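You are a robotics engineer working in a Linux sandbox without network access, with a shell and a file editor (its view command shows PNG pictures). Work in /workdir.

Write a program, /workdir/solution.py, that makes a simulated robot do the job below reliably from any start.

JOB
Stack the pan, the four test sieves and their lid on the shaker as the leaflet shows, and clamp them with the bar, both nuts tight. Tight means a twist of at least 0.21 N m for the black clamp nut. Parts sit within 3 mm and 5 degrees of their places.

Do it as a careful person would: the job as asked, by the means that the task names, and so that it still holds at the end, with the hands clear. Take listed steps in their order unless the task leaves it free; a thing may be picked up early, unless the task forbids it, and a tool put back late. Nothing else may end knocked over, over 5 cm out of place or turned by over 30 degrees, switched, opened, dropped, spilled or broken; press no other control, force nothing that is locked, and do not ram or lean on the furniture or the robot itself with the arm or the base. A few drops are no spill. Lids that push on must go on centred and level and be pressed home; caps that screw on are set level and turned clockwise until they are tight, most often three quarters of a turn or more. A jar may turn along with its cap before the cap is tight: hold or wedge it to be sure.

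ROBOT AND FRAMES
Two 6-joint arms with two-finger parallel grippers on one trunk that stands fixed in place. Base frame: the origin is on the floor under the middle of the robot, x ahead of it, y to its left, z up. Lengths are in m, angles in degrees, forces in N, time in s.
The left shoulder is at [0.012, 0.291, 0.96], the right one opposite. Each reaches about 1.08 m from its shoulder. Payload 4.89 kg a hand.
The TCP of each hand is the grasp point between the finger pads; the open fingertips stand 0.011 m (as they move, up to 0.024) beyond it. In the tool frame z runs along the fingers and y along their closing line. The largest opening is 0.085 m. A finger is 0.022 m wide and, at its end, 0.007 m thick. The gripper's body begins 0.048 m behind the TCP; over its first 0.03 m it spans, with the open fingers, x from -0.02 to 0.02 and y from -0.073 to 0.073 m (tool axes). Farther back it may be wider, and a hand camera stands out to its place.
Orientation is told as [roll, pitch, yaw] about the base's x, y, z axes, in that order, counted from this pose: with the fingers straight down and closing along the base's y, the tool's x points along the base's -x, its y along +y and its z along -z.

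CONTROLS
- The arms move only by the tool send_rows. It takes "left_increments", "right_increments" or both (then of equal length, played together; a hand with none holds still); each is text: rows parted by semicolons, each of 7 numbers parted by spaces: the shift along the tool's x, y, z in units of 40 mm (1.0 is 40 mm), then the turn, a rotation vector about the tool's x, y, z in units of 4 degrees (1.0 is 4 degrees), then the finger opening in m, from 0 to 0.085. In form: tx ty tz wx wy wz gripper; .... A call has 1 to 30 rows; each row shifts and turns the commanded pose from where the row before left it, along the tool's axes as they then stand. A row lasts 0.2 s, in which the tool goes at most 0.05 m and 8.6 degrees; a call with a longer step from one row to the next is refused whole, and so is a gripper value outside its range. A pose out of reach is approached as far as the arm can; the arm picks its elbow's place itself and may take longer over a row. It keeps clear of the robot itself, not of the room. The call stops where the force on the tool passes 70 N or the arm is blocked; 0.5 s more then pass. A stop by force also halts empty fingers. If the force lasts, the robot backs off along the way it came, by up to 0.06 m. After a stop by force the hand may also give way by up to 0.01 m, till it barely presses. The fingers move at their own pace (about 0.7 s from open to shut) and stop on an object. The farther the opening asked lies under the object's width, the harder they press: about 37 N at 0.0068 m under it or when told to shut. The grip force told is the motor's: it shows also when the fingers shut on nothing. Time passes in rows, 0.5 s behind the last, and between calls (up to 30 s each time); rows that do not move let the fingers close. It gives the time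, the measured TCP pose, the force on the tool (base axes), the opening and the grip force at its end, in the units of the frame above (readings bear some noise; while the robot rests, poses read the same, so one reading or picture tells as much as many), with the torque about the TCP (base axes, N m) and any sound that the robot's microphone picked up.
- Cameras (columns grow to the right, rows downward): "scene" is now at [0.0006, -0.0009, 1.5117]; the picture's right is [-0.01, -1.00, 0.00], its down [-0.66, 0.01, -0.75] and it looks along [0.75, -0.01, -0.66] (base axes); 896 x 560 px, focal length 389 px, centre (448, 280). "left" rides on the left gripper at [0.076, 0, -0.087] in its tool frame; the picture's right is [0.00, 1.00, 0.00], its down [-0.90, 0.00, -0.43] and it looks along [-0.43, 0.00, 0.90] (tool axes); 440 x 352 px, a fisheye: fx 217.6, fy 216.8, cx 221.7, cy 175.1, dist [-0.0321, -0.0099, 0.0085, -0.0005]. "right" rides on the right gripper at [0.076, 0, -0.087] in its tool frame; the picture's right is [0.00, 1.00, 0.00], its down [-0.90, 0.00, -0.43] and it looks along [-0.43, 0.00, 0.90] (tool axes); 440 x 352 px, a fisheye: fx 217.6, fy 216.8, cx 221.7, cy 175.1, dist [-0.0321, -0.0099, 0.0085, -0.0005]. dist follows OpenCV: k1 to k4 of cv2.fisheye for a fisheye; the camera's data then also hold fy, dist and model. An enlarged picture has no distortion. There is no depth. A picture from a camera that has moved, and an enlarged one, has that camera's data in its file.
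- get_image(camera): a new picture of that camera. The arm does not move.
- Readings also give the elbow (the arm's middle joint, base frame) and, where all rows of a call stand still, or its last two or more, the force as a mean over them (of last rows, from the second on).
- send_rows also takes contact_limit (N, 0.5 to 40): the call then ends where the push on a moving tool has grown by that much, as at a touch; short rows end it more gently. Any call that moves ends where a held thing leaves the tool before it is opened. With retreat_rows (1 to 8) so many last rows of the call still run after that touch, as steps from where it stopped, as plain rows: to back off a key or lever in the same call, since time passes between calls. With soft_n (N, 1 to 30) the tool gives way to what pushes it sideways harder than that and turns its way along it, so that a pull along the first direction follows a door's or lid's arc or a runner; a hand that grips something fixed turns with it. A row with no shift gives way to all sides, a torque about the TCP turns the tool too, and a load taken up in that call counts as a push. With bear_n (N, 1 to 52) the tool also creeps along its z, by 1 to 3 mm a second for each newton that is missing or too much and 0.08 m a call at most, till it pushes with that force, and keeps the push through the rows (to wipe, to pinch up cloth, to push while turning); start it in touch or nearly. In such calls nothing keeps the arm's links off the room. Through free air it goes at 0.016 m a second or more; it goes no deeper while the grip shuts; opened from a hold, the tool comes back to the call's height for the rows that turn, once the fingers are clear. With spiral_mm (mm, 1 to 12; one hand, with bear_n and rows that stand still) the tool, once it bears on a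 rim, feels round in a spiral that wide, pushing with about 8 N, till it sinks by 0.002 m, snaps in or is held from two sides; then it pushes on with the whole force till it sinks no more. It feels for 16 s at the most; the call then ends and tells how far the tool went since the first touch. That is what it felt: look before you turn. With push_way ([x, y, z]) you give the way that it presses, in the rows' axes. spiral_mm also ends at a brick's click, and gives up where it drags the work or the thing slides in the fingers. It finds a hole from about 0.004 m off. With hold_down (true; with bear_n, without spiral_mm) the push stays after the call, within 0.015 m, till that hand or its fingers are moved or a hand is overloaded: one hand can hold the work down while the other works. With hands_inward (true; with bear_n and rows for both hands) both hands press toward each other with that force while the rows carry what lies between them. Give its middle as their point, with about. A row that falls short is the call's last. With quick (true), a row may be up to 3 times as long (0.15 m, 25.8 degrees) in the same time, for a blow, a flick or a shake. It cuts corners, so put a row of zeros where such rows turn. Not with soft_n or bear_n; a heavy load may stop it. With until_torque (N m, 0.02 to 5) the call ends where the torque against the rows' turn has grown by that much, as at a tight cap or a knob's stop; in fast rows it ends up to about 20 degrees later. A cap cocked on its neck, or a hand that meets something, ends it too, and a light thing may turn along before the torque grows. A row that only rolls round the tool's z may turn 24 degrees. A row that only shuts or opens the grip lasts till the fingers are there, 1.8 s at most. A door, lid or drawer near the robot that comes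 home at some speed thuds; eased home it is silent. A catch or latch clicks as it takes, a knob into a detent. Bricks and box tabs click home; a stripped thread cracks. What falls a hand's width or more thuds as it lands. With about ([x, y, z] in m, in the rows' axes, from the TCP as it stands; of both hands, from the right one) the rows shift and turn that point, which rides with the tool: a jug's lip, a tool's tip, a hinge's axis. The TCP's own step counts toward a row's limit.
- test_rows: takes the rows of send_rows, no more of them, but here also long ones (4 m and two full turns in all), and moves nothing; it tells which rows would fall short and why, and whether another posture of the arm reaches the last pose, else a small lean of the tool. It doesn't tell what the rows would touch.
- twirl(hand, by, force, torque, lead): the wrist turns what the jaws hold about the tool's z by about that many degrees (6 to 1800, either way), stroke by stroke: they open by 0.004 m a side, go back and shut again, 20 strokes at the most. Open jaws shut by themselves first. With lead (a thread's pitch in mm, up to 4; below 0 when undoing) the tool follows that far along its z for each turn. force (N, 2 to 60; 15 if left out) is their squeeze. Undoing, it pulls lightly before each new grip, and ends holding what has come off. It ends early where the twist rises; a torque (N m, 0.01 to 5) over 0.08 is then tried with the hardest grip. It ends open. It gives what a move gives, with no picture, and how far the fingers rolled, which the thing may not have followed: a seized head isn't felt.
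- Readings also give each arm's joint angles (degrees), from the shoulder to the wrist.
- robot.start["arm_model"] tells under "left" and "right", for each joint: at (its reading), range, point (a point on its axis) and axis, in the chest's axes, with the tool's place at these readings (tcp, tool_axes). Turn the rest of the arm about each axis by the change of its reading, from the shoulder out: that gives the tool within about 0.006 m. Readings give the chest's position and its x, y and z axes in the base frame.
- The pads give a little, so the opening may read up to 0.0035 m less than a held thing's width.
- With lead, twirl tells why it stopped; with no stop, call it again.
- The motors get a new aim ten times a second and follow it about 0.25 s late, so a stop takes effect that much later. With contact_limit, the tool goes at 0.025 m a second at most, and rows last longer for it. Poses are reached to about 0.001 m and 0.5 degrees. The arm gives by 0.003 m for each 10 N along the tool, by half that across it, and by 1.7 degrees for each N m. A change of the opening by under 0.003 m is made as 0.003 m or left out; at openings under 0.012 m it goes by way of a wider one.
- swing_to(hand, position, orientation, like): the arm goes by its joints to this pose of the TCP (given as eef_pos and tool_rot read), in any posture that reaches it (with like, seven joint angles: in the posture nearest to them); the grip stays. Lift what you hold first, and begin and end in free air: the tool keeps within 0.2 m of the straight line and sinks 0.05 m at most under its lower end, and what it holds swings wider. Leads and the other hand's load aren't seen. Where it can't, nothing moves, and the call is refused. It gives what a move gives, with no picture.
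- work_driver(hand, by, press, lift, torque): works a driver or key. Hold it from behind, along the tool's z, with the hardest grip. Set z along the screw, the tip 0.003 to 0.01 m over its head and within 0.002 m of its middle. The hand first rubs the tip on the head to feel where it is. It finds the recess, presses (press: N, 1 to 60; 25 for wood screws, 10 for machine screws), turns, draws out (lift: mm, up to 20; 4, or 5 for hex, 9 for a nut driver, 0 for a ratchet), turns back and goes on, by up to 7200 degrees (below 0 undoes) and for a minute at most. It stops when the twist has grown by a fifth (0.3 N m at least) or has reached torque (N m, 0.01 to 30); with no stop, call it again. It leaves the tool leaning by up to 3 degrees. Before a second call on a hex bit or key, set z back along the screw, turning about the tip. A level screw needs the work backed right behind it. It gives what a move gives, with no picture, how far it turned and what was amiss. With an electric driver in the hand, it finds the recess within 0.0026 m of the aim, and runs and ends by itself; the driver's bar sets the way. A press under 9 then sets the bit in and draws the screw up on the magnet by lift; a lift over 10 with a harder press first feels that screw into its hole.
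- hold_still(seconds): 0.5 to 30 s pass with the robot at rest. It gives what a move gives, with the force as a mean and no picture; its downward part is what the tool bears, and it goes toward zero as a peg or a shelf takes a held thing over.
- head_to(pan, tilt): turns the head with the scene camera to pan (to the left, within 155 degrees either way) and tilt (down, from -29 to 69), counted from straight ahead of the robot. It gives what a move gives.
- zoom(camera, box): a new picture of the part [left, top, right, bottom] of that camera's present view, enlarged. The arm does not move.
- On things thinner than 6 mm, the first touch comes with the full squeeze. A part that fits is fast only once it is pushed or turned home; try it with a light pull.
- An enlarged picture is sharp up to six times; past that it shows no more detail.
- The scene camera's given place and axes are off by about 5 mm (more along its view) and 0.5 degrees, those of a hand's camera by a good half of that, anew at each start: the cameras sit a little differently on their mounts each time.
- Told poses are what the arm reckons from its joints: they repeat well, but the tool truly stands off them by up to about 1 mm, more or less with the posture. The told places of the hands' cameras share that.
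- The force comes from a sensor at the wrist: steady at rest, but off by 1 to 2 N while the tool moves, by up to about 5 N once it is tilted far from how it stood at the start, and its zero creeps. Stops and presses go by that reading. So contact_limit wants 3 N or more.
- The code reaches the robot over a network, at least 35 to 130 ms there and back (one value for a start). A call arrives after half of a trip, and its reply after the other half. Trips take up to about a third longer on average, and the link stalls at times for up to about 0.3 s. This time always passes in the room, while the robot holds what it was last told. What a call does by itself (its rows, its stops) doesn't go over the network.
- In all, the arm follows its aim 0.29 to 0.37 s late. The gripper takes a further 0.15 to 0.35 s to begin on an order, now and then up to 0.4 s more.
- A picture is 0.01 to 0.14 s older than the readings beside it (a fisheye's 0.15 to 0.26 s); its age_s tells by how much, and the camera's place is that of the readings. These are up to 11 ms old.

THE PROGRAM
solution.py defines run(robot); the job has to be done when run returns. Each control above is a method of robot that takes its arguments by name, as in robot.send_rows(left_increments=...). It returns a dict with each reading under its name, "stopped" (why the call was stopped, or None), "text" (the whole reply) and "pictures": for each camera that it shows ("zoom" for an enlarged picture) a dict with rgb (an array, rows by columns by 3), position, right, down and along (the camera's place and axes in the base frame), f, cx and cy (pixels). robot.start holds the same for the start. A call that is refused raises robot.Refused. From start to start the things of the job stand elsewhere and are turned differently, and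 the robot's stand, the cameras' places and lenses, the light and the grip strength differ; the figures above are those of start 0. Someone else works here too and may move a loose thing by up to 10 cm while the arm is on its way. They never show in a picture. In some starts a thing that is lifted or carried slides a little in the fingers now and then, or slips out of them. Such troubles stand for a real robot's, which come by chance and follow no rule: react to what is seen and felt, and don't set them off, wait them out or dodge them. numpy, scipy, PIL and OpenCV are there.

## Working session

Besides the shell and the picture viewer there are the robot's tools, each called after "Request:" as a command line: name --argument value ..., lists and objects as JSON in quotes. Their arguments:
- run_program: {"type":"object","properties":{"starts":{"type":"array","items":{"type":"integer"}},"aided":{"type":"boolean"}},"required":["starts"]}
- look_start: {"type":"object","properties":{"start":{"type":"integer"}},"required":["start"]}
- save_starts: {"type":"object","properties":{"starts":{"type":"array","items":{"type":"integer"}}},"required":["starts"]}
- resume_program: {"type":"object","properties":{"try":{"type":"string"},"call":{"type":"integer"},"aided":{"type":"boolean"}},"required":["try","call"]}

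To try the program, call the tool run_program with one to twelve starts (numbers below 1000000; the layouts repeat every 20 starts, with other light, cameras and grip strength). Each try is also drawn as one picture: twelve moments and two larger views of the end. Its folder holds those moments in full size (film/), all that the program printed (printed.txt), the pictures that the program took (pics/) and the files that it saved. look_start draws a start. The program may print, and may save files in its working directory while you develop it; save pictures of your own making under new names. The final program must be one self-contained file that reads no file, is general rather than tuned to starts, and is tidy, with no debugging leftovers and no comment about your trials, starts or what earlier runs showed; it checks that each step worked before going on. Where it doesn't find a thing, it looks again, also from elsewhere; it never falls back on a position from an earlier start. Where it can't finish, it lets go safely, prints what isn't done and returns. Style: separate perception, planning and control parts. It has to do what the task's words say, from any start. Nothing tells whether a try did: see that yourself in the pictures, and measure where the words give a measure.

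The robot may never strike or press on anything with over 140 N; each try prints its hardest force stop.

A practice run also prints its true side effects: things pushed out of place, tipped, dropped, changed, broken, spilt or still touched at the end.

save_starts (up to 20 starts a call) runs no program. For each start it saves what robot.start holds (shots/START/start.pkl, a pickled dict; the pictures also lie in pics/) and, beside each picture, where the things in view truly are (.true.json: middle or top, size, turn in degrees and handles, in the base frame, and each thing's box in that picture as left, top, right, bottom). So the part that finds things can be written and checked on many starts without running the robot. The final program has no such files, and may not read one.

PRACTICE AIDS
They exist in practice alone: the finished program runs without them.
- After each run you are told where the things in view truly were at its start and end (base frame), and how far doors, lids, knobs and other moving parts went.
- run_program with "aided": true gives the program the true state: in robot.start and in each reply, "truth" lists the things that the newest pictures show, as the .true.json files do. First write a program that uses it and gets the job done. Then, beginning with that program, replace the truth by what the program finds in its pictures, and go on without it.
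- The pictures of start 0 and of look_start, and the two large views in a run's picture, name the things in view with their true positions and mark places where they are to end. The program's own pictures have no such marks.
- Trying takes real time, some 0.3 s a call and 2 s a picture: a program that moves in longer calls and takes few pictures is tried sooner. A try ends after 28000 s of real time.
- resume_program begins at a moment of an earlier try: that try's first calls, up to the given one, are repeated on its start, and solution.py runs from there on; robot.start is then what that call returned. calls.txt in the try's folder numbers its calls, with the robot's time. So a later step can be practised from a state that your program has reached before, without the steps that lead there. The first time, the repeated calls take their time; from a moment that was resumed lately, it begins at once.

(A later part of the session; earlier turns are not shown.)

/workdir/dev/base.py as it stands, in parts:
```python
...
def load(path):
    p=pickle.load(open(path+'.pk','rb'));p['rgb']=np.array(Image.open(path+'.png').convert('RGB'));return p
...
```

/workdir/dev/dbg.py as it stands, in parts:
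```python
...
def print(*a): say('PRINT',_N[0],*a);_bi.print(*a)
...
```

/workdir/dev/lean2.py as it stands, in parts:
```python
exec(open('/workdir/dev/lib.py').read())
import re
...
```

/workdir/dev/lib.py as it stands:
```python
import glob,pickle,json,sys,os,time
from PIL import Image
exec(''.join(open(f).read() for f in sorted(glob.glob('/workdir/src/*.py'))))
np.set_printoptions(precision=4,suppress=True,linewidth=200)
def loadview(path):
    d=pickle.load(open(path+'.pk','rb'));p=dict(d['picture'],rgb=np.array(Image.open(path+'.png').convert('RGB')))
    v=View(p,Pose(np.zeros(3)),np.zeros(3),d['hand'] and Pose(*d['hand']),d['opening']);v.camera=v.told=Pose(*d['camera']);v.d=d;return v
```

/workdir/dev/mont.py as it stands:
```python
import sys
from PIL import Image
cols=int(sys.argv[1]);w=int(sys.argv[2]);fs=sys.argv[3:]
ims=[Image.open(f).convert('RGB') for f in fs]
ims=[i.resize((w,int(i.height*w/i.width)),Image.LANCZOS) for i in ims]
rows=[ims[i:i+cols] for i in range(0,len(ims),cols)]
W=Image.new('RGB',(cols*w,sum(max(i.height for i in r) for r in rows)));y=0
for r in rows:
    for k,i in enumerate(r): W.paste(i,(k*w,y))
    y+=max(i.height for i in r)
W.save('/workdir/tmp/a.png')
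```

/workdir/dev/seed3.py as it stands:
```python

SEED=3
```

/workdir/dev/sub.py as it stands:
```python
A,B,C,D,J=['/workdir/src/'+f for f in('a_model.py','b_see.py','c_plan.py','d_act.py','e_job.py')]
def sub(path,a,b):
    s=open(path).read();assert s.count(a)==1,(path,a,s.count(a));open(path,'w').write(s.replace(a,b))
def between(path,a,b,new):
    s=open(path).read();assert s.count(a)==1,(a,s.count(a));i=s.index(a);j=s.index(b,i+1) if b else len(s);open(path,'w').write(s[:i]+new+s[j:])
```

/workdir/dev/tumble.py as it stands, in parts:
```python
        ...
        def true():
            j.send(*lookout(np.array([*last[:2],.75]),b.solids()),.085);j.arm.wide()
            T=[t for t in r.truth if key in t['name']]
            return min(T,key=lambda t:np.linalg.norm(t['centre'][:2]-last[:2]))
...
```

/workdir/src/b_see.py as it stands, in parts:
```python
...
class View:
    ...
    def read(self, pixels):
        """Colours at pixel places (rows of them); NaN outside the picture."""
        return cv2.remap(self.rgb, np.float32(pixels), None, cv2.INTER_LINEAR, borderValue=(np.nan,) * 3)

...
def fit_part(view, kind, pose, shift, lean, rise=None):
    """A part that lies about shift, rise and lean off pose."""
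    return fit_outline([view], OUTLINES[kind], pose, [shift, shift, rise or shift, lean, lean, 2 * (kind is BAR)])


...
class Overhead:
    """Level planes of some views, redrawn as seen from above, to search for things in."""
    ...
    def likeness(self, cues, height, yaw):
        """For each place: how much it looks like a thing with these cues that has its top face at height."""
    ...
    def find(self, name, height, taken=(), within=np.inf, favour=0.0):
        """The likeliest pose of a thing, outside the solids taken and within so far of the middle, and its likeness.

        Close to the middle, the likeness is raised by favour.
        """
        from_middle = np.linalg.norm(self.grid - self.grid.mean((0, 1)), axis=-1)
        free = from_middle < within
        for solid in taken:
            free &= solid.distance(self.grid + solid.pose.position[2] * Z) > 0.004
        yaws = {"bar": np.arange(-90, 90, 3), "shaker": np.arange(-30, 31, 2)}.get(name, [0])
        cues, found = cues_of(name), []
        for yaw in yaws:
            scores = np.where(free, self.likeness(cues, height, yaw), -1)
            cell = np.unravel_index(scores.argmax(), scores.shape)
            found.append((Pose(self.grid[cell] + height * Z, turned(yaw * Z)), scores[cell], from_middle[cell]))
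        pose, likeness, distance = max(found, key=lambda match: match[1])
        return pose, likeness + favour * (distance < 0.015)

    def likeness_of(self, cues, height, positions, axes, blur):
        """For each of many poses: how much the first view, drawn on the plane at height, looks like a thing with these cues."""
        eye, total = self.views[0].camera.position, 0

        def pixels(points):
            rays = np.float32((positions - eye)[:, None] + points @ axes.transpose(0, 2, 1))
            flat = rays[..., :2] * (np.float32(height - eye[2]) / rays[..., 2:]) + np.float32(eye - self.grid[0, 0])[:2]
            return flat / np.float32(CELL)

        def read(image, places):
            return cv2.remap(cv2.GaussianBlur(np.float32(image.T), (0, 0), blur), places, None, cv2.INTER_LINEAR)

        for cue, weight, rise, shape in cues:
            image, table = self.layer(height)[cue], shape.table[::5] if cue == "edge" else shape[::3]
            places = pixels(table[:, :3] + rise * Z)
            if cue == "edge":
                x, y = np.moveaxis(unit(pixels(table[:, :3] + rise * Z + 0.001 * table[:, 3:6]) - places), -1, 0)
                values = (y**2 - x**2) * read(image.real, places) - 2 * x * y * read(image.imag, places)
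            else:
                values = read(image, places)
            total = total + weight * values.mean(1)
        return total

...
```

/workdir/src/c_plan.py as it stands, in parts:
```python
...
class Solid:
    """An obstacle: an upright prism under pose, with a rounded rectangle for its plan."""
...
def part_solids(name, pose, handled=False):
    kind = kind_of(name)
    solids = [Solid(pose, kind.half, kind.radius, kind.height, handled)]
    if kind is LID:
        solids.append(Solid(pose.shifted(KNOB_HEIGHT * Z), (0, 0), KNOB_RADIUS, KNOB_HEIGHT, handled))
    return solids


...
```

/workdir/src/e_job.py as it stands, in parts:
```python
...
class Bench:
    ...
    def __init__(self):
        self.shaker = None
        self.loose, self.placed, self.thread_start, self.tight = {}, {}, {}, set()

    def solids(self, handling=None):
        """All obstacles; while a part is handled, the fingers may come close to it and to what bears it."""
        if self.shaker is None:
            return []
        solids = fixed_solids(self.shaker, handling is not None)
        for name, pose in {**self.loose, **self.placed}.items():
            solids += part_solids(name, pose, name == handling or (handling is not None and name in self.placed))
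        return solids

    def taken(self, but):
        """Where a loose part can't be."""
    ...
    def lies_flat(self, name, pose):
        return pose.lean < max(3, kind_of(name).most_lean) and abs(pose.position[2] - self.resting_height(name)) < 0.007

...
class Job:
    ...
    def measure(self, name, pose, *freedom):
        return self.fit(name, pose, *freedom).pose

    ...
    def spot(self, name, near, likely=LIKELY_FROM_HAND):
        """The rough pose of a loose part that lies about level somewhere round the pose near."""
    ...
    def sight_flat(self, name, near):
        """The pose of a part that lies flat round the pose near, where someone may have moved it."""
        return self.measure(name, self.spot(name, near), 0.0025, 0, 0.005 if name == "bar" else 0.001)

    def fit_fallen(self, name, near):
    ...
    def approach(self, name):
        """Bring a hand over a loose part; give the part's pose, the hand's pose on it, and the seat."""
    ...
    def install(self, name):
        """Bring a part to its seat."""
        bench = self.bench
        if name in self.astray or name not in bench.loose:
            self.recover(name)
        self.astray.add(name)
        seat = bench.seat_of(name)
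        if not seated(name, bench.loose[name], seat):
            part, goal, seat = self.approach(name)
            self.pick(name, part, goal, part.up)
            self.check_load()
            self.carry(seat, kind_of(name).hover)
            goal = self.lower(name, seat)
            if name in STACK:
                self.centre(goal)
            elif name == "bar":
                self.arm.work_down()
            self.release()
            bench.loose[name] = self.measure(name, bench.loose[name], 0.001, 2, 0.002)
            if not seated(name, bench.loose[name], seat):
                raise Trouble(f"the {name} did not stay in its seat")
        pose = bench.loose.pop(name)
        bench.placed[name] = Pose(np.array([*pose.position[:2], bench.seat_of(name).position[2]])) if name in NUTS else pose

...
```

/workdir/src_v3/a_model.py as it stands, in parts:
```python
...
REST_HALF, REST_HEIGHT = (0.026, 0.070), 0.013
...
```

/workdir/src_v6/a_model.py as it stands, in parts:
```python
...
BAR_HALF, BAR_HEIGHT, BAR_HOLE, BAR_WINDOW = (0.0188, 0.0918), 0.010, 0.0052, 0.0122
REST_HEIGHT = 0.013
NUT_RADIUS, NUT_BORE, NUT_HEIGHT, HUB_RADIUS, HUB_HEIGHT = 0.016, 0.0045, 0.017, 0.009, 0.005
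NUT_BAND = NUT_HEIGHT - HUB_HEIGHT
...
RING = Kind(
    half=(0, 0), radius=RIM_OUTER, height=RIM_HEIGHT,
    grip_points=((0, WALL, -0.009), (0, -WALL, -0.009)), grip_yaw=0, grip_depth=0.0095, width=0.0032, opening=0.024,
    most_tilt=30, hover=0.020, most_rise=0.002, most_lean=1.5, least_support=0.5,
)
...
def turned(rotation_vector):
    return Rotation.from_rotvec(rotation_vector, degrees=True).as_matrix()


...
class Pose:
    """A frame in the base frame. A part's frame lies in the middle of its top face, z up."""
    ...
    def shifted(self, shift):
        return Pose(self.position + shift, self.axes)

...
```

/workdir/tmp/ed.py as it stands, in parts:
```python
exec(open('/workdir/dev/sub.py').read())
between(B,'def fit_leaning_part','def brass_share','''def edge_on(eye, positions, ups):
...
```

Request:
run_program --starts '[100,109,110,111]' --aided true

```text
start 100: the program ran to its end; ended at 790 s after 382 calls; force stops 0; side effects: none; picture: runs/045_start100/film.png
truly, at the start (base frame, m): steel catch pan middle [0.812, -0.174, 0.756], turned -88.0 degrees; blue test sieve middle [0.943, 0.441, 0.756], turned -90.0 degrees; green test sieve middle [0.849, -0.339, 0.756], turned -100.0 degrees; yellow test sieve middle [0.695, 0.302, 0.756], turned -99.0 degrees; red test sieve middle [0.927, 0.305, 0.756], turned -97.0 degrees; sieve lid middle [0.994, -0.167, 0.757], turned -74.0 degrees; clamp bar middle [0.696, 0.059, 0.758], turned -107.0 degrees; black clamp nut middle [0.795, 0.263, 0.748], turned 6.0 degrees; black clamp nut middle [0.655, -0.09, 0.748], turned 26.0 degrees; bar rest middle [0.696, 0.059, 0.746], turned -107.0 degrees
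truly, at the end (base frame, m): steel catch pan middle [0.875, 0.05, 0.81], turned -87.0 degrees; blue test sieve middle [0.874, 0.05, 0.835], turned -83.0 degrees; green test sieve middle [0.875, 0.05, 0.86], turned -102.0 degrees; yellow test sieve middle [0.876, 0.05, 0.885], turned -101.0 degrees; red test sieve middle [0.876, 0.051, 0.91], turned -99.0 degrees; sieve lid middle [0.876, 0.05, 0.936], turned -71.0 degrees; clamp bar middle [0.874, 0.051, 0.934], turned -90.0 degrees; black clamp nut middle [0.808, 0.186, 0.748], turned 4.0 degrees; black clamp nut middle [0.655, -0.09, 0.748], turned 26.0 degrees
the blue is not where it was; trying again
the nut left is not where it was expected; trying again
the nut left is not where it was expected; trying again
the nut left is not where it was expected; trying again
the nut left is not where it was expected; trying again
Giving up: 5 attempts have failed
the nut left is not in place; the nut right is not in place;

start 109: the program ran to its end; ended at 863 s after 421 calls; force stops 0; side effects: none; picture: runs/045_start109/film.png
truly, at the start (base frame, m): steel catch pan middle [0.794, -0.152, 0.756], turned -77.0 degrees; blue test sieve middle [0.919, 0.404, 0.756], turned -97.0 degrees; green test sieve middle [0.797, -0.32, 0.756], turned -114.0 degrees; yellow test sieve middle [0.696, 0.361, 0.756], turned -82.0 degrees; red test sieve middle [0.888, 0.266, 0.756], turned -87.0 degrees; sieve lid middle [1.052, -0.056, 0.757], turned -117.0 degrees; clamp bar middle [0.683, 0.056, 0.758], turned -96.0 degrees; black clamp nut middle [0.675, 0.188, 0.748], turned 12.0 degrees; black clamp nut middle [0.65, -0.106, 0.748], turned -16.0 degrees; bar rest middle [0.683, 0.056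, 0.746], turned -96.0 degrees
truly, at the end (base frame, m): steel catch pan middle [0.875, 0.05, 0.81], turned -67.0 degrees; blue test sieve middle [0.875, 0.05, 0.835], turned -97.0 degrees; green test sieve middle [0.875, 0.05, 0.86], turned -114.0 degrees; yellow test sieve middle [0.875, 0.05, 0.885], turned -78.0 degrees; red test sieve middle [0.874, 0.05, 0.91], turned -113.0 degrees; sieve lid middle [0.875, 0.05, 0.936], turned -121.0 degrees; clamp bar middle [0.747, 0.054, 0.759], turned -87.0 degrees; black clamp nut middle [0.675, 0.188, 0.748], turned 12.0 degrees; black clamp nut middle [0.65, -0.106, 0.748], turned -16.0 degrees
the yellow has slipped out of the fingers; trying again
the left hand did not get there: stopped in row 5 (left hand
the bar is nowhere to be seen; trying again
no hand can take the bar to its place; trying again
no hand can take the bar to its place; trying again
the bar is not where it was expected; trying again
Giving up: 5 attempts have failed
the bar is not in place; the nut left is not in place; the n

start 110: the program ran to its end; ended at 896 s after 447 calls; force stops 0; side effects: none; picture: runs/045_start110/film.png
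truly, at the start (base frame, m): steel catch pan middle [0.797, -0.156, 0.756], turned -95.0 degrees; blue test sieve middle [0.938, 0.452, 0.756], turned -111.0 degrees; green test sieve middle [0.905, -0.343, 0.756], turned -74.0 degrees; yellow test sieve middle [0.708, 0.312, 0.756], turned -109.0 degrees; red test sieve middle [0.906, 0.265, 0.756], turned -84.0 degrees; sieve lid middle [0.987, -0.134, 0.757], turned -67.0 degrees; clamp bar middle [0.748, 0.062, 0.758], turned -91.0 degrees; black clamp nut middle [0.646, 0.142, 0.748], turned 16.0 degrees; black clamp nut middle [0.658, -0.096, 0.748], turned 29.0 degrees; bar rest middle [0.748, 0.062, 0.746], turned -91.0 degrees
truly, at the end (base frame, m): steel catch pan middle [0.875, 0.05, 0.81], turned -94.0 degrees; blue test sieve middle [0.876, 0.05, 0.835], turned -114.0 degrees; green test sieve middle [0.876, 0.05, 0.86], turned -73.0 degrees; yellow test sieve middle [0.876, 0.049, 0.885], turned -105.0 degrees; red test sieve middle [0.876, 0.051, 0.91], turned -84.0 degrees; sieve lid middle [0.876, 0.05, 0.936], turned -67.0 degrees; clamp bar middle [0.875, 0.051, 0.934], turned -90.0 degrees; black clamp nut middle [0.875, 0.124, 0.955], turned 113.0 degrees; black clamp nut middle [0.875, -0.024, 0.955], turned 35.0 degrees
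no hand can take the bar to its place; trying again
the nut left is not tight; the nut right is not tight

start 111: the program ran to its end; ended at 933 s after 460 calls; force stops 0; side effects: none; picture: runs/045_start111/film.png
truly, at the start (base frame, m): steel catch pan middle [0.802, -0.173, 0.756], turned -91.0 degrees; blue test sieve middle [0.934, 0.412, 0.756], turned -108.0 degrees; green test sieve middle [0.897, -0.322, 0.756], turned -102.0 degrees; yellow test sieve middle [0.775, 0.411, 0.756], turned -99.0 degrees; red test sieve middle [0.891, 0.266, 0.756], turned -81.0 degrees; sieve lid middle [0.997, -0.156, 0.757], turned -62.0 degrees; clamp bar middle [0.728, 0.037, 0.758], turned -91.0 degrees; black clamp nut middle [0.67, 0.144, 0.748], turned 3.0 degrees; black clamp nut middle [0.657, -0.049, 0.748], turned -20.0 degrees
truly, at the end (base frame, m): steel catch pan middle [0.875, 0.05, 0.81], turned -89.0 degrees; blue test sieve middle [0.875, 0.05, 0.835], turned -113.0 degrees; green test sieve middle [0.875, 0.05, 0.86], turned -103.0 degrees; yellow test sieve middle [0.876, 0.05, 0.885], turned -98.0 degrees; red test sieve middle [0.876, 0.05, 0.91], turned -81.0 degrees; sieve lid middle [0.876, 0.05, 0.936], turned -67.0 degrees; clamp bar middle [0.875, 0.05, 0.934], turned -90.0 degrees; black clamp nut middle [0.875, 0.124, 0.955], turned -125.0 degrees; black clamp nut middle [0.749, -0.044, 0.748], turned -33.0 degrees
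the fingers missed the nut left; trying again
the fingers met something on their way to the nut right; try
the fingers met something on their way to the nut right; try
the fingers met something on their way to the nut right; try
the fingers met something on their way to the nut right; try
Giving up: 5 attempts have failed
the nut right is not in place; the nut left is not tight; th
```

```bash
cd /workdir; awk '/== install nut left/,0' runs/045_start100/log.txt | grep -vE "^   aim" | cut -c1-190 | head -40; echo =====109;  awk '/DROP [0-9]+ bar/,0' runs/045_start109/log.txt | grep -vE "^   aim|^ #" | cut -c1-170 | head -60; echo ====111; awk '/DROP [0-9]+ nut right/,0' runs/045_start111/log.txt | grep -vE "^   aim" | cut -c1-230 | head -34
```

```text
== install nut left from call 323
PLAN nut left left cost 0.15 tool [  0.  -5. -53.] [  0.  -5. -53.]
 #324 687.6 send l n11  [0.8739, 0.1236, 0.9973] [0.1, -4.9, -52.3] F [1.3, -1.1, -0.1] T [0.11, 0.18, 0.0] w 0.0505 0.0 
  fit 325 rod at [0.8749 0.0482 0.7911] d [ 0.6  0.1 -0.6] [0. 0. 0.] lean 0.0 sup 0.60 
 #326 691.0 send l n11  [0.7925, 0.2597, 0.8106] [0.0, -5.0, -52.8] F [0.6, -0.3, 0.2] T [0.0, 0.1, 0.01] w 0.0505 0.0 
  find 327 nut left [0.7965 0.2595 0.7562] -0 like 1.20
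  fit 328 nut at [0.795  0.2614 0.7572] d [-1.5  1.9  1. ] [0. 0. 0.] lean 0.0 sup 0.69 err [ 0.  -1.6  0.2] tilt 0
 #329 692.8 send l n2 {'contact_limit': 6} [0.7932, 0.2623, 0.8005] [0.0, -5.0, -52.3] F [0.7, -0.3, 0.3] T [0.02, 0.12, 0.0] w 0.0505 0.1 
 #330 695.2 send l n8 {'contact_limit': 6} [0.7937, 0.2623, 0.7677] [0.0, -5.0, -52.4] F [0.4, -0.4, 0.2] T [0.04, 0.06, 0.0] w 0.0505 0.0 
 #331 697.5 send l n1  [0.7936, 0.2623, 0.7676] [0.0, -5.0, -52.3] F [0.4, -0.5, 0.2] T [0.03, 0.06, 0.0] w 0.0319 44.2 
 #332 699.3 send l n5  [0.7937, 0.2622, 0.8131] [0.0, -5.0, -52.3] F [0.6, 0.3, -0.5] T [-0.1, 0.08, -0.03] w 0.0319 44.1 
  held 333 nut at [0.7952 0.2609 0.8016] d [ 0.1 -0.4 -1. ] [ 0.  -0.4  0. ] lean 0.4 sup 0.68 err [ 0.2 -1.1 -0.4] tilt 0
 #334 702.3 send l n8  [0.8085, 0.1656, 0.9421] [-0.4, -5.0, -52.3] F [0.4, 0.1, -0.5] T [-0.05, 0.07, -0.01] w 0.0407 0.1 heard: thud
DROP 334 nut left 5 [0.8041 0.1931 0.905 ]
PRINT 334 ; trying again
 #335 704.1 send l n2  [0.8085, 0.1658, 0.9426] [-0.5, -5.0, -52.3] F [0.6, -0.4, -0.2] T [0.01, 0.08, 0.0] w 0.0 29.4 
 #336 705.8 send l n1  [0.8085, 0.1658, 0.9426] [-0.5, -5.0, -52.3] F [0.6, -0.3, -0.1] T [0.01, 0.09, -0.01] w 0.0505 0.1 
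 #337 707.8 send l n6  [0.8088, 0.1655, 0.9876] [-0.5, -5.0, -52.3] F [0.2, -0.3, -0.2] T [-0.01, 0.03, -0.01] w 0.0505 0.0 
 #338 711.0 send l n9  [0.8097, 0.1449, 1.1411] [-0.1, -5.1, -20.1] F [0.3, -0.3, -0.5] T [-0.01, 0.04, -0.01] w 0.0851 0.0 
  find 339 nut left [0.8379 0.1376 0.9627] -0 like 0.31
LANDED 339 nut left [0.808, 0.186, 0.748] tilt 0 [0.74, 0.757]
  leaning 340 nut left [0.6893 0.0835 0.9451] lean 13 like 0.93
  leanfit 341 nut at [0.6877 0.0724 0.9091] d [ -1.6 -11.1 -35.9] lean 26.5 sup 0.21 err [-120.3 -113.6  152.1] tilt 0
 #342 718.1 send l n11  [0.7448, 0.1876, 0.9354] [0.3, -4.8, -18.6] F [0.6, -0.5, 0.1] T [0.04, 0.08, 0.01] w 0.0851 0.0 
  find 343 nut fallen [0.803  0.1857 0.7562] -0 like 0.77
  nutfit 344 at [0.8078 0.1838 0.7561] lean 0.3 bearing -175 sup 0.75 (array([-0.2, -2.2, -0.4]), 0)
PLAN nut left left cost 0.27 tool [  0.  -5. -82.] [ -0.  -5. -60.]
 #345 725.4 send l n10  [0.8738, 0.1231, 0.997] [0.1, -5.0, -60.2] F [0.2, -0.7, 0.0] T [0.06, 0.03, 0.01] w 0.0505 0.1 
  fit 346 rod at [0.8748 0.0482 0.7913] d [ 0.4  0.1 -0.4] [0. 0. 0.] lean 0.0 sup 0.60 
 #347 728.7 send l n11  [0.8072, 0.1845, 0.8106] [0.4, -5.1, -82.6] F [0.5, -0.7, 0.5] T [0.06, 0.08, -0.01] w 0.0505 0.0 
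  find 348 nut left [0.6013 0.2038 0.7562] -0 like 0.73
  fit 349 nut at [0.5972 0.2023 0.7567] d [-4.1 -1.6  0.5] [0. 0. 0.] lean 0.0 sup 0.18 err [-210.8   16.3   -0.3] tilt 0
PRINT 349 the nut left is not where it was expected; trying again
 #350 730.4 send l n1  [0.8072, 0.1844, 0.8108] [0.4, -5.1, -82.6] F [0.6, -0.6, 0.4] T [0.06, 0.09, -0.02] w 0.0505 0.0 
 #351 732.0 send l n4  [0.8073, 0.1845, 0.8407] [0.4, -5.1, -82.6] F [0.7, -0.3, -0.4] T [0.0, 0.1, -0.03] w 0.0505 0.0 
 #352 736.0 send l n13  [0.7428, 0.204, 0.9354] [-0.1, -4.8, -17.5] F [0.5, -0.3, -0.3] T [0.01, 0.07, 0.0] w 0.0851 0.1 
  find 353 nut fallen [0.8023 0.1858 0.7562] -0 like 0.97
  nutfit 354 at [0.8077 0.1837 0.7564] lean 0.2 bearing 130 sup 0.71 (array([-0.3, -2.3, -0.1]), 0)
PLAN nut left left cost 0.28 tool [  0.  -5. -82.] [ -0.  -5. -60.]
 #355 742.9 send l n10  [0.8739, 0.1239, 0.9973] [-0.2, -5.2, -59.8] F [0.0, -0.4, 0.2] T [0.02, 0.01, 0.0] w 0.0505 0.0 
=====109
DROP 307 bar 6 [0.7658 0.0608 0.9464]
PRINT 307 ; trying again
  find 312 bar [0.8615 0.0172 0.9382] 39 like 0.25
LANDED 312 bar [0.747, 0.054, 0.759] tilt 90 [0.74, 0.778]
  leaning 313 bar [0.7492 0.0858 0.994 ] lean 62 like 0.57
  find 315 bar [0.7659 0.0465 0.7622] 3 like 0.60
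  leanfit 316 bar at [0.7692 0.0327 0.7585] d [  3.3 -13.9  -3.7] lean 19.9 sup 0.55 err [ 22.2 -21.3 -19.5] tilt 90
  leaning 317 bar [0.7936 0.0636 0.8011] lean 32 like 0.76
  leanfit 318 bar at [0.8168 0.0555 0.7631] d [ 23.1  -8.1 -38. ] lean 27.1 sup 0.57 err [ 69.8   1.5 -14.9] tilt 90
  fit 320 bar at [0.7661 0.0316 0.7566] d [-3.1 -1.  -1.9] [ 0.7  1.6 -3. ] lean 20.5 sup 0.41 err [ 19.1 -22.4 -21.4] tilt 90
  find 324 bar [0.739  0.0565 0.7622] 3 like 0.53
  find 324 nut left [0.6745 0.19   0.7562] -0 like 1.07
  find 324 nut right [ 0.6505 -0.1055  0.7562] -0 like 1.07
  find 326 bar [0.741  0.057  0.7622] 3 like 0.87
  leanfit 327 bar at [0.7457 0.0558 0.7651] d [ 4.7 -1.2  2.9] lean 18.7 sup 0.59 err [ -1.3   1.8 -12.9] tilt 90
  leaning 328 bar [0.7988 0.0551 0.7884] lean 27 like 0.75
  leanfit 329 bar at [0.7767 0.0792 0.8196] d [-22.1  24.2  31.2] lean 17.5 sup 0.57 err [29.7 25.2 41.6] tilt 90
  fit 331 bar at [0.7498 0.056  0.7645] d [ 4.1  0.2 -0.7] [-0.6  1.  -0.7] lean 19.6 sup 0.27 err [  2.8   2.  -13.5] tilt 90
  fit 333 bar at [0.7751 0.0787 0.8169] d [-1.5 -0.6 -2.7] [1.  0.2 0.2] lean 17.7 sup 0.30 err [28.1 24.7 38.9] tilt 90
  find 335 bar [0.6225 0.1185 0.7622] -0 like 0.39
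  leaning 336 bar [0.6077 0.1608 0.8263] lean 33 like 0.57
  find 338 bar [0.886  0.168  0.7622] -90 like 0.35
  leaning 339 bar [0.8897 0.1586 0.7989] lean 39 like 0.59
  find 342 bar [ 0.6195 -0.2265  0.7622] -0 like 0.33
  leaning 343 bar [ 0.6018 -0.2508  0.8685] lean 36 like 0.42
  find 345 bar [ 0.883  -0.0615  0.7622] -90 like 0.40
  leaning 346 bar [ 0.9046 -0.0632  0.7991] lean 29 like 0.50
  find 349 bar [0.621  0.5905 0.7622] -0 like 0.36
  leaning 350 bar [0.6182 0.574  0.7681] lean 10 like 0.42
  find 352 bar [1.033  0.46   0.7622] 3 like 0.31
  leaning 353 bar [1.0146 0.5269 0.8294] lean 16 like 0.48
  find 356 bar [ 0.621  -0.4945  0.7622] -0 like 0.37
  leaning 357 bar [ 0.6178 -0.4878  0.7652] lean 15 like 0.42
  find 359 bar [ 0.8545 -0.565   0.7622] -90 like 0.31
  leaning 360 bar [ 0.8967 -0.5393  0.8094] lean 51 like 0.36
PRINT 360 the bar is nowhere to be seen; trying again
  find 365 bar [0.7635 0.0425 0.7622] 3 like 0.44
  leaning 366 bar [0.7968 0.0728 0.8037] lean 45 like 0.74
  leanfit 367 bar at [0.8027 0.0662 0.7761] d [  5.9  -6.6 -27.5] lean 44.2 sup 0.49 err [55.7 12.2 -1.9] tilt 90
  find 371 bar [0.739  0.0565 0.7622] 3 like 0.54
  find 371 nut left [ 0.6505 -0.1055  0.7562] -0 like 1.07
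  find 371 nut right [0.6745 0.19   0.7562] -0 like 1.07
  find 373 bar [0.741  0.0555 0.7622] 3 like 0.87
  leanfit 374 bar at [0.7469 0.0558 0.7633] d [5.9 0.3 1.1] lean 18.3 sup 0.59 err [ -0.1   1.8 -14.7] tilt 90
  leaning 375 bar [0.7972 0.0566 0.7904] lean 27 like 0.75
  leanfit 376 bar at [0.7942 0.0582 0.7958] d [-3.   1.6  5.4] lean 25.8 sup 0.51 err [47.2  4.2 17.8] tilt 90
  fit 378 bar at [0.7488 0.0537 0.7634] d [ 1.9 -2.1  0.2] [ 0.4  0.4 -1. ] lean 18.7 sup 0.26 err [  1.8  -0.3 -14.6] tilt 90
  fit 380 bar at [0.7958 0.059  0.7948] d [ 1.6  0.9 -1. ] [-3.5  0.5  5.1] lean 27.7 sup 0.47 err [48.8  5.  16.8] tilt 90
PLAN bar  cost inf tool [-161.  -20.  166.] [-161.  -20.  166.]
PRINT 380 no hand can take the bar to its place; trying again
  find 384 bar [0.7663 0.049  0.7622] 3 like 0.58
  leanfit 385 bar at [0.7663 0.0476 0.7652] d [-0.  -1.5  3. ] lean 19.4 sup 0.55 err [ 19.3  -6.4 -12.8] tilt 90
  leaning 386 bar [0.794  0.062  0.7985] lean 36 like 0.77
  leanfit 387 bar at [0.7889 0.0646 0.7996] d [-5.   2.6  1.1] lean 33.3 sup 0.48 err [41.9 10.6 21.6] tilt 90
  fit 389 bar at [0.7638 0.0493 0.7655] d [-2.5  1.7  0.3] [ 2.1  1.  -3.2] lean 21.6 sup 0.41 err [ 16.8  -4.7 -12.5] tilt 90
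  fit 391 bar at [0.7878 0.0657 0.7987] d [-1.2  1.2 -0.9] [ 1.1 -0.6  0.7] lean 32.0 sup 0.29 err [40.8 11.7 20.7] tilt 90
  find 395 bar [0.739  0.0565 0.7622] 3 like 0.54
  find 395 nut left [ 0.6505 -0.1055  0.7562] -0 like 1.07
  find 395 nut right [0.6745 0.19   0.7562] -0 like 1.07
  find 397 bar [0.741  0.0555 0.7622] 3 like 0.84
====111
DROP 404 nut right 6 [ 0.7478 -0.0332  0.9241]
PRINT 404 ; trying again
 #405 834.8 send r n2  [0.7812, -0.0294, 0.962] [-0.6, -9.0, 22.5] F [-2.1, 0.9, -0.2] T [-0.11, -0.27, -0.06] w 0.0 34.2 
 #406 836.5 send r n1  [0.7812, -0.0294, 0.962] [-0.6, -9.0, 22.5] F [-2.2, 0.9, -0.3] T [-0.11, -0.28, -0.07] w 0.0499 0.0 
 #407 838.5 send r n6  [0.7811, -0.0287, 1.0071] [-0.6, -9.0, 22.5] F [-1.7, 1.0, -0.8] T [-0.1, -0.2, -0.09] w 0.0499 0.1 
 #408 841.7 send r n9  [0.7873, -0.0674, 1.1428] [0.1, -4.9, 26.1] F [-1.4, 0.5, -0.7] T [-0.04, -0.18, -0.04] w 0.0848 0.1 
  find 409 nut right [ 0.8406 -0.0435  0.9635] -0 like 0.17
LANDED 409 nut right [0.875, 0.124, 0.955] tilt 0 [0.946, 0.963]
  leaning 410 nut right [0.7791 0.0243 0.9682] lean 63 like 0.95
  leanfit 411 nut at [0.7838 0.0243 0.9705] d [ 4.7 -0.   2.3] lean 40.3 sup 0.27 err [-91.2 -99.7   7.5] tilt 0
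 #412 849.1 send r n11  [0.7243, -0.062, 0.9361] [0.0, -5.0, 28.6] F [-1.6, 0.8, 0.3] T [-0.09, -0.22, -0.04] w 0.0848 0.1 
  find 413 nut fallen [ 0.7494 -0.0434  0.757 ] -0 like 0.71
  nutfit 414 at [ 0.7487 -0.0431  0.7573] lean 0.1 bearing 135 sup 0.82 (array([-0.3,  0.9,  0.8]), 0)
PLAN nut right right cost 0.96 tool [  0. -10.  22.] [  0. -10.  22.]
 #415 855.8 send r n9  [0.873, -0.0263, 0.9991] [-0.4, -10.2, 22.5] F [-1.9, 0.9, -0.6] T [-0.09, -0.27, -0.04] w 0.0499 0.1 
  fit 416 rod at [0.8739 0.0514 0.7921] d [-0.4  0.4 -0.4] [0. 0. 0.] lean 0.0 sup 0.65 
 #417 859.2 send r n11  [0.7483, -0.0458, 0.8137] [0.2, -9.9, 22.4] F [-1.7, 1.0, 0.0] T [-0.09, -0.21, -0.02] w 0.0499 0.1 
  find 418 nut right [ 0.7492 -0.0441  0.757 ] -0 like 1.12
  fit 419 nut at [ 0.7485 -0.0429  0.7568] d [-0.7  1.2 -0.2] [0. 0. 0.] lean 0.0 sup 0.71 err [-0.5  1.1 -0.2] tilt 0
 #420 861.1 send r n2 {'contact_limit': 6} [0.7472, -0.0456, 0.801] [0.0, -10.2, 22.4] F [-1.7, 0.8, -0.1] T [-0.06, -0.2, -0.05] w 0.0499 0.0 
 #421 863.6 send r n8 {'contact_limit': 6} [0.747, -0.0456, 0.7719] [0.0, -10.3, 22.4] F [-2.1, 0.2, 1.1] T [-0.05, -0.25, -0.03] w 0.0499 0.1 stopped in row 8 (right hand): the force on the tool changed by as much as was asked; t
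PRINT 421 the fingers met something on their way to the nut right; trying again
 #422 864.6 send r n1  [0.747, -0.0455, 0.7719] [0.0, -10.3, 22.4] F [-1.6, 0.4, 0.4] T [-0.09, -0.22, -0.05] w 0.0499 0.0 
 #423 866.2 send r n4  [0.7468, -0.0455, 0.8015] [0.0, -10.3, 22.4] F [-1.6, 1.1, -0.7] T [-0.1, -0.21, -0.08] w 0.0499 0.0 
 #424 869.2 send r n9  [0.688, -0.0782, 0.9356] [-0.1, -5.4, 28.6] F [-1.0, 0.9, -0.3] T [-0.09, -0.12, -0.06] w 0.0848 0.1 
  find 425 nut fallen [ 0.7505 -0.0439  0.757 ] -0 like 1.05
  nutfit 426 at [ 0.7487 -0.0434  0.7569] lean 0.2 bearing 150 sup 0.78 (array([-0.3,  0.6,  0.4]), 0)
PLAN nut right right cost 0.96 tool [  0. -10.  22.] [  0. -10.  22.]
 #427 875.9 send r n10  [0.8739, -0.0258, 0.998] [0.2, -9.8, 22.4] F [-2.1, 0.8, -0.5] T [-0.09, -0.28, -0.07] w 0.0499 0.1 
  fit 428 rod at [0.8736 0.0514 0.792 ] d [-0.8  0.4 -0.6] [0. 0. 0.] lean 0.0 sup 0.63 
 #429 879.2 send r n11  [0.7486, -0.0464, 0.8131] [0.0, -10.4, 22.6] F [-1.6, 0.8, -0.1] T [-0.07, -0.19, -0.03] w 0.0499 0.1 
  find 430 nut right [ 0.7492 -0.0429  0.757 ] -0 like 1.09
  fit 431 nut at [ 0.7483 -0.0428  0.7568] d [-0.9  0.1 -0.2] [0. 0. 0.] lean 0.0 sup 0.69 err [-0.7  1.2 -0.2] tilt 0
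 #432 881.1 send r n2 {'contact_limit': 6} [0.7476, -0.0454, 0.8007] [-0.3, -9.8, 22.6] F [-1.9, 0.6, 0.1] T [-0.07, -0.23, -0.03] w 0.0499 0.0 
```

```bash
cd /workdir; python3 dev/mont.py 2 620 runs/045_start100/v348_find0.png runs/045_start100/v343_find0.png runs/045_start111/v413_find0.png runs/045_start111/v418_find0.png; python3 - <<'E'
import glob,json
f=sorted(glob.glob('/workdir/shots/*/pics/*scene*.true.json'))
for p in f[:20]:
    d=json.load(open(p)); T=d if isinstance(d,list) else d.get('things',d)
    print([(t['name'],t.get('size'),t['centre'],t.get('foot_top_z')) for t in T if 'rest' in t['name'] or t['name']=='clamp bar'])
E
```

```text
[('clamp bar', [0.184, 0.038, 0.01], [0.696, 0.059, 0.758], [0.753, 0.763])]
[('clamp bar', [0.184, 0.038, 0.01], [0.721, 0.031, 0.758], [0.753, 0.763]), ('bar rest', [0.14, 0.052, 0.013], [0.721, 0.031, 0.746], [0.74, 0.753])]
[('clamp bar', [0.184, 0.038, 0.01], [0.748, 0.062, 0.758], [0.753, 0.763])]
[('clamp bar', [0.184, 0.038, 0.01], [0.728, 0.037, 0.758], [0.753, 0.763])]
[('clamp bar', [0.184, 0.038, 0.01], [0.696, 0.028, 0.758], [0.753, 0.763])]
[('clamp bar', [0.184, 0.038, 0.01], [0.712, 0.031, 0.758], [0.753, 0.763]), ('bar rest', [0.14, 0.052, 0.013], [0.712, 0.031, 0.746], [0.74, 0.753])]
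[('clamp bar', [0.184, 0.038, 0.01], [0.708, 0.017, 0.758], [0.753, 0.763]), ('bar rest', [0.14, 0.052, 0.013], [0.708, 0.017, 0.746], [0.74, 0.753])]
[('clamp bar', [0.184, 0.038, 0.01], [0.673, 0.023, 0.758], [0.753, 0.763])]
[('clamp bar', [0.184, 0.038, 0.01], [0.696, 0.038, 0.758], [0.753, 0.763])]
[('clamp bar', [0.184, 0.038, 0.01], [0.717, 0.017, 0.758], [0.753, 0.763])]
[('clamp bar', [0.184, 0.038, 0.01], [0.685, 0.052, 0.758], [0.753, 0.763]), ('bar rest', [0.14, 0.052, 0.013], [0.685, 0.052, 0.746], [0.74, 0.753])]
[('clamp bar', [0.184, 0.038, 0.01], [0.697, 0.074, 0.758], [0.753, 0.763]), ('bar rest', [0.14, 0.052, 0.013], [0.697, 0.074, 0.746], [0.74, 0.753])]
[('clamp bar', [0.184, 0.038, 0.01], [0.708, 0.029, 0.758], [0.753, 0.763])]
[('clamp bar', [0.184, 0.038, 0.01], [0.682, 0.056, 0.758], [0.753, 0.763])]
[('clamp bar', [0.184, 0.038, 0.01], [0.702, 0.061, 0.758], [0.753, 0.763])]
[('clamp bar', [0.184, 0.038, 0.01], [0.71, 0.065, 0.758], [0.753, 0.763]), ('bar rest', [0.14, 0.052, 0.013], [0.71, 0.065, 0.746], [0.74, 0.753])]
[('clamp bar', [0.184, 0.038, 0.01], [0.724, 0.015, 0.758], [0.753, 0.763])]
[('clamp bar', [0.184, 0.038, 0.01], [0.728, 0.08, 0.758], [0.753, 0.763])]
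[('clamp bar', [0.184, 0.038, 0.01], [0.688, 0.021, 0.758], [0.753, 0.763])]
[('clamp bar', [0.184, 0.038, 0.01], [0.683, 0.056, 0.758], [0.753, 0.763])]
```

View /workdir/tmp/a.png

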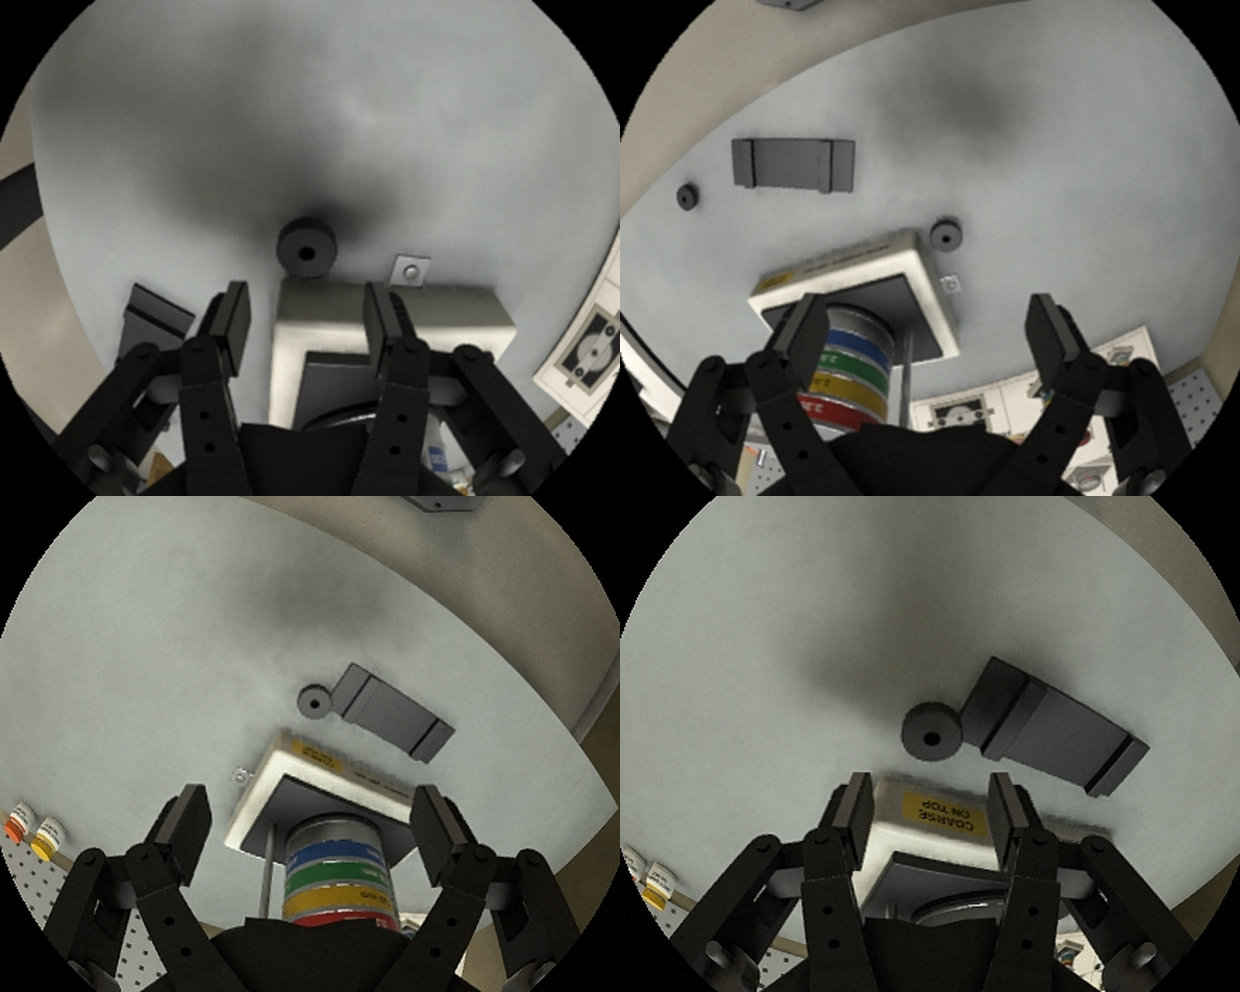

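```bash
cd /workdir; python3 - <<'E'
exec(open('dev/sub.py').read())
sub(A,'REST_HEIGHT = 0.013\n','REST_HALF, REST_HEIGHT, REST_PLATE = (0.026, 0.070), 0.013, 0.006\n')
between(B,'''            scores = np.where(free, self.likeness(cues, height, yaw), -1)''','''    def likeness_of(''','''            scores = np.where(free, self.likeness(cues, height, yaw) + favour * (from_middle < 0.015), -1)
            cell = np.unravel_index(scores.argmax(), scores.shape)
            found.append((Pose(self.grid[cell] + height * Z, turned(yaw * Z)), scores[cell]))
        return max(found, key=lambda match: match[1])

''')
sub(J,'''        self.shaker = None
        self.loose''','''        self.shaker = self.bar_rest = None
        self.loose''')
sub(J,'''            solids += part_solids(name, pose, name == handling or (handling is not None and name in self.placed))
''','''            solids += part_solids(name, pose, name == handling or (handling is not None and name in self.placed))
        if self.bar_rest is not None:
            solids.append(Solid(self.bar_rest, REST_HALF, 0, REST_PLATE, handling == "bar"))
''')
sub(J,'''            part, goal, seat = self.approach(name)
''','''            part, goal, seat = self.approach(name)
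            if name == "bar" and bench.bar_rest is None and bench.lies_flat(name, part):
                bench.bar_rest = part.shifted((REST_PLATE - REST_HEIGHT - BAR_HEIGHT) * Z)
''')
sub(J,'''        return self.measure(name, self.spot(name, near), 0.0025, 0, 0.005 if name == "bar" else 0.001)
''','''        freedom = 0.0025, 0, 0.005 if name == "bar" else 0.001
        with suppress(Trouble):
            return self.measure(name, self.spot(name, near), *freedom)
        return self.measure(name, near, *freedom)
''')
E
cat > dev/favour.py <<'E'
exec(open('/workdir/dev/lib.py').read())
# how does a close look at an empty or wrong place score, and does the favour pull the maximum off the part?
v=loadview('/workdir/runs/045_start100/v348_find0')
o=Overhead([v],(.8077,.1837),(.22,.22));p,l=o.find('nut left',.7562,favour=.2);print(p.position,l)
v=loadview('/workdir/runs/042_start101/v033_find0')
o=Overhead([v],(.7705,-.158),(.22,.22));p,l=o.find('pan',.7718,favour=.2);print(p.position,l)
print(fit_part(loadview('/workdir/runs/042_start101/v033_find0'),RING,Pose(np.array([.7705,-.158,.7718])),.0025,0,.001).support)
E
python3 dev/favour.py
```

```text
[0.8082 0.1827 0.7562] 0.7349175333976745
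[ 0.7845 -0.159   0.7718] 0.5910422325134277
0.3231310180291198
```

```bash
cd /workdir; python3 - <<'E'
exec(open('dev/sub.py').read())
between(B,'''            scores = np.where(free, self.likeness(cues, height, yaw) + favour''','''    def likeness_of(''','''            scores = np.where(free, self.likeness(cues, height, yaw), -1)
            cell = np.unravel_index(scores.argmax(), scores.shape)
            found.append((Pose(self.grid[cell] + height * Z, turned(yaw * Z)), scores[cell], from_middle[cell]))
        pose, likeness, distance = max(found, key=lambda match: match[1])
        return pose, likeness + favour * (distance < 0.015)

''')
E
diff src_v6/b_see.py src/b_see.py | head -40
dev/build.sh dev/drop.py dev/seed3.py
```

```text
279,282c279,291
<     """A part whose lean is only roughly known."""
<     leans = np.vstack([0 * Z, 11 * spokes(6), 22 * spokes(12)])
<     fits = [fit_part(view, kind, Pose(pose.position, turned(lean) @ pose.axes), 0.004, 4) for lean in leans]
<     best = max(fits, key=lambda fit: fit.support - edge_on(view.camera.position, fit.pose.position, fit.pose.up))
---
>     """A part whose lean and distance are only roughly known: the best of many starts is shaken and fitted anew."""
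>     eye, random = view.camera.position, np.random.default_rng(0)
> 
>     def fitted(start, lean, farther=0.0):
>         position = start.position + farther * unit(start.position - eye)
>         return fit_part(view, kind, Pose(position, turned(lean) @ start.axes), 0.004, 4)
> 
>     def merit(fit):
>         return fit.support - edge_on(eye, fit.pose.position, fit.pose.up)
> 
>     best = max((fitted(pose, lean) for lean in np.vstack([0 * Z, 11 * spokes(6), 22 * spokes(12)])), key=merit)
>     for _ in range(30):
>         best = max(best, fitted(best.pose, random.normal(size=3) * [10, 10, 0], random.normal(scale=0.02)), key=merit)
```

Request:
run_program --starts '[100,111]' --aided true

```text
start 100: the program ran to its end; ended at 873 s after 419 calls; force stops 0; side effects: none; picture: runs/046_start100/film.png
truly, at the start (base frame, m): steel catch pan middle [0.812, -0.174, 0.756], turned -88.0 degrees; blue test sieve middle [0.943, 0.441, 0.756], turned -90.0 degrees; green test sieve middle [0.849, -0.339, 0.756], turned -100.0 degrees; yellow test sieve middle [0.695, 0.302, 0.756], turned -99.0 degrees; red test sieve middle [0.927, 0.305, 0.756], turned -97.0 degrees; sieve lid middle [0.994, -0.167, 0.757], turned -74.0 degrees; clamp bar middle [0.696, 0.059, 0.758], turned -107.0 degrees; black clamp nut middle [0.795, 0.263, 0.748], turned 6.0 degrees; black clamp nut middle [0.655, -0.09, 0.748], turned 26.0 degrees; bar rest middle [0.696, 0.059, 0.746], turned -107.0 degrees
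truly, at the end (base frame, m): steel catch pan middle [0.875, 0.05, 0.81], turned -86.0 degrees; blue test sieve middle [0.876, 0.05, 0.835], turned -79.0 degrees; green test sieve middle [0.875, 0.05, 0.86], turned -101.0 degrees; yellow test sieve middle [0.875, 0.05, 0.885], turned -84.0 degrees; red test sieve middle [0.875, 0.05, 0.91], turned -100.0 degrees; sieve lid middle [0.875, 0.05, 0.936], turned -71.0 degrees; clamp bar middle [0.875, 0.049, 0.934], turned 90.0 degrees; black clamp nut middle [0.875, 0.124, 0.955], turned -131.0 degrees; black clamp nut middle [0.875, -0.024, 0.955], turned 21.0 degrees
the red is not where it was expected; trying again
the bar has slipped out of the fingers; trying again
the nut left is not tight; the nut right is not tight

start 111: the program ran to its end; ended at 936 s after 442 calls; force stops 0; side effects: none; picture: runs/046_start111/film.png
truly, at the start (base frame, m): steel catch pan middle [0.802, -0.173, 0.756], turned -91.0 degrees; blue test sieve middle [0.934, 0.412, 0.756], turned -108.0 degrees; green test sieve middle [0.897, -0.322, 0.756], turned -102.0 degrees; yellow test sieve middle [0.775, 0.411, 0.756], turned -99.0 degrees; red test sieve middle [0.891, 0.266, 0.756], turned -81.0 degrees; sieve lid middle [0.997, -0.156, 0.757], turned -62.0 degrees; clamp bar middle [0.728, 0.037, 0.758], turned -91.0 degrees; black clamp nut middle [0.67, 0.144, 0.748], turned 3.0 degrees; black clamp nut middle [0.657, -0.049, 0.748], turned -20.0 degrees
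truly, at the end (base frame, m): steel catch pan middle [0.875, 0.05, 0.81], turned -90.0 degrees; blue test sieve middle [0.876, 0.051, 0.835], turned -112.0 degrees; green test sieve middle [0.877, 0.051, 0.86], turned -104.0 degrees; yellow test sieve middle [0.877, 0.05, 0.885], turned -97.0 degrees; red test sieve middle [0.876, 0.05, 0.91], turned -80.0 degrees; sieve lid middle [0.876, 0.05, 0.936], turned -69.0 degrees; clamp bar middle [0.875, 0.051, 0.934], turned -90.0 degrees; black clamp nut middle [0.875, 0.124, 0.955], turned 32.0 degrees; black clamp nut middle [0.875, -0.024, 0.955], turned -141.0 degrees
the nut left is not tight; the nut right is not tight
```

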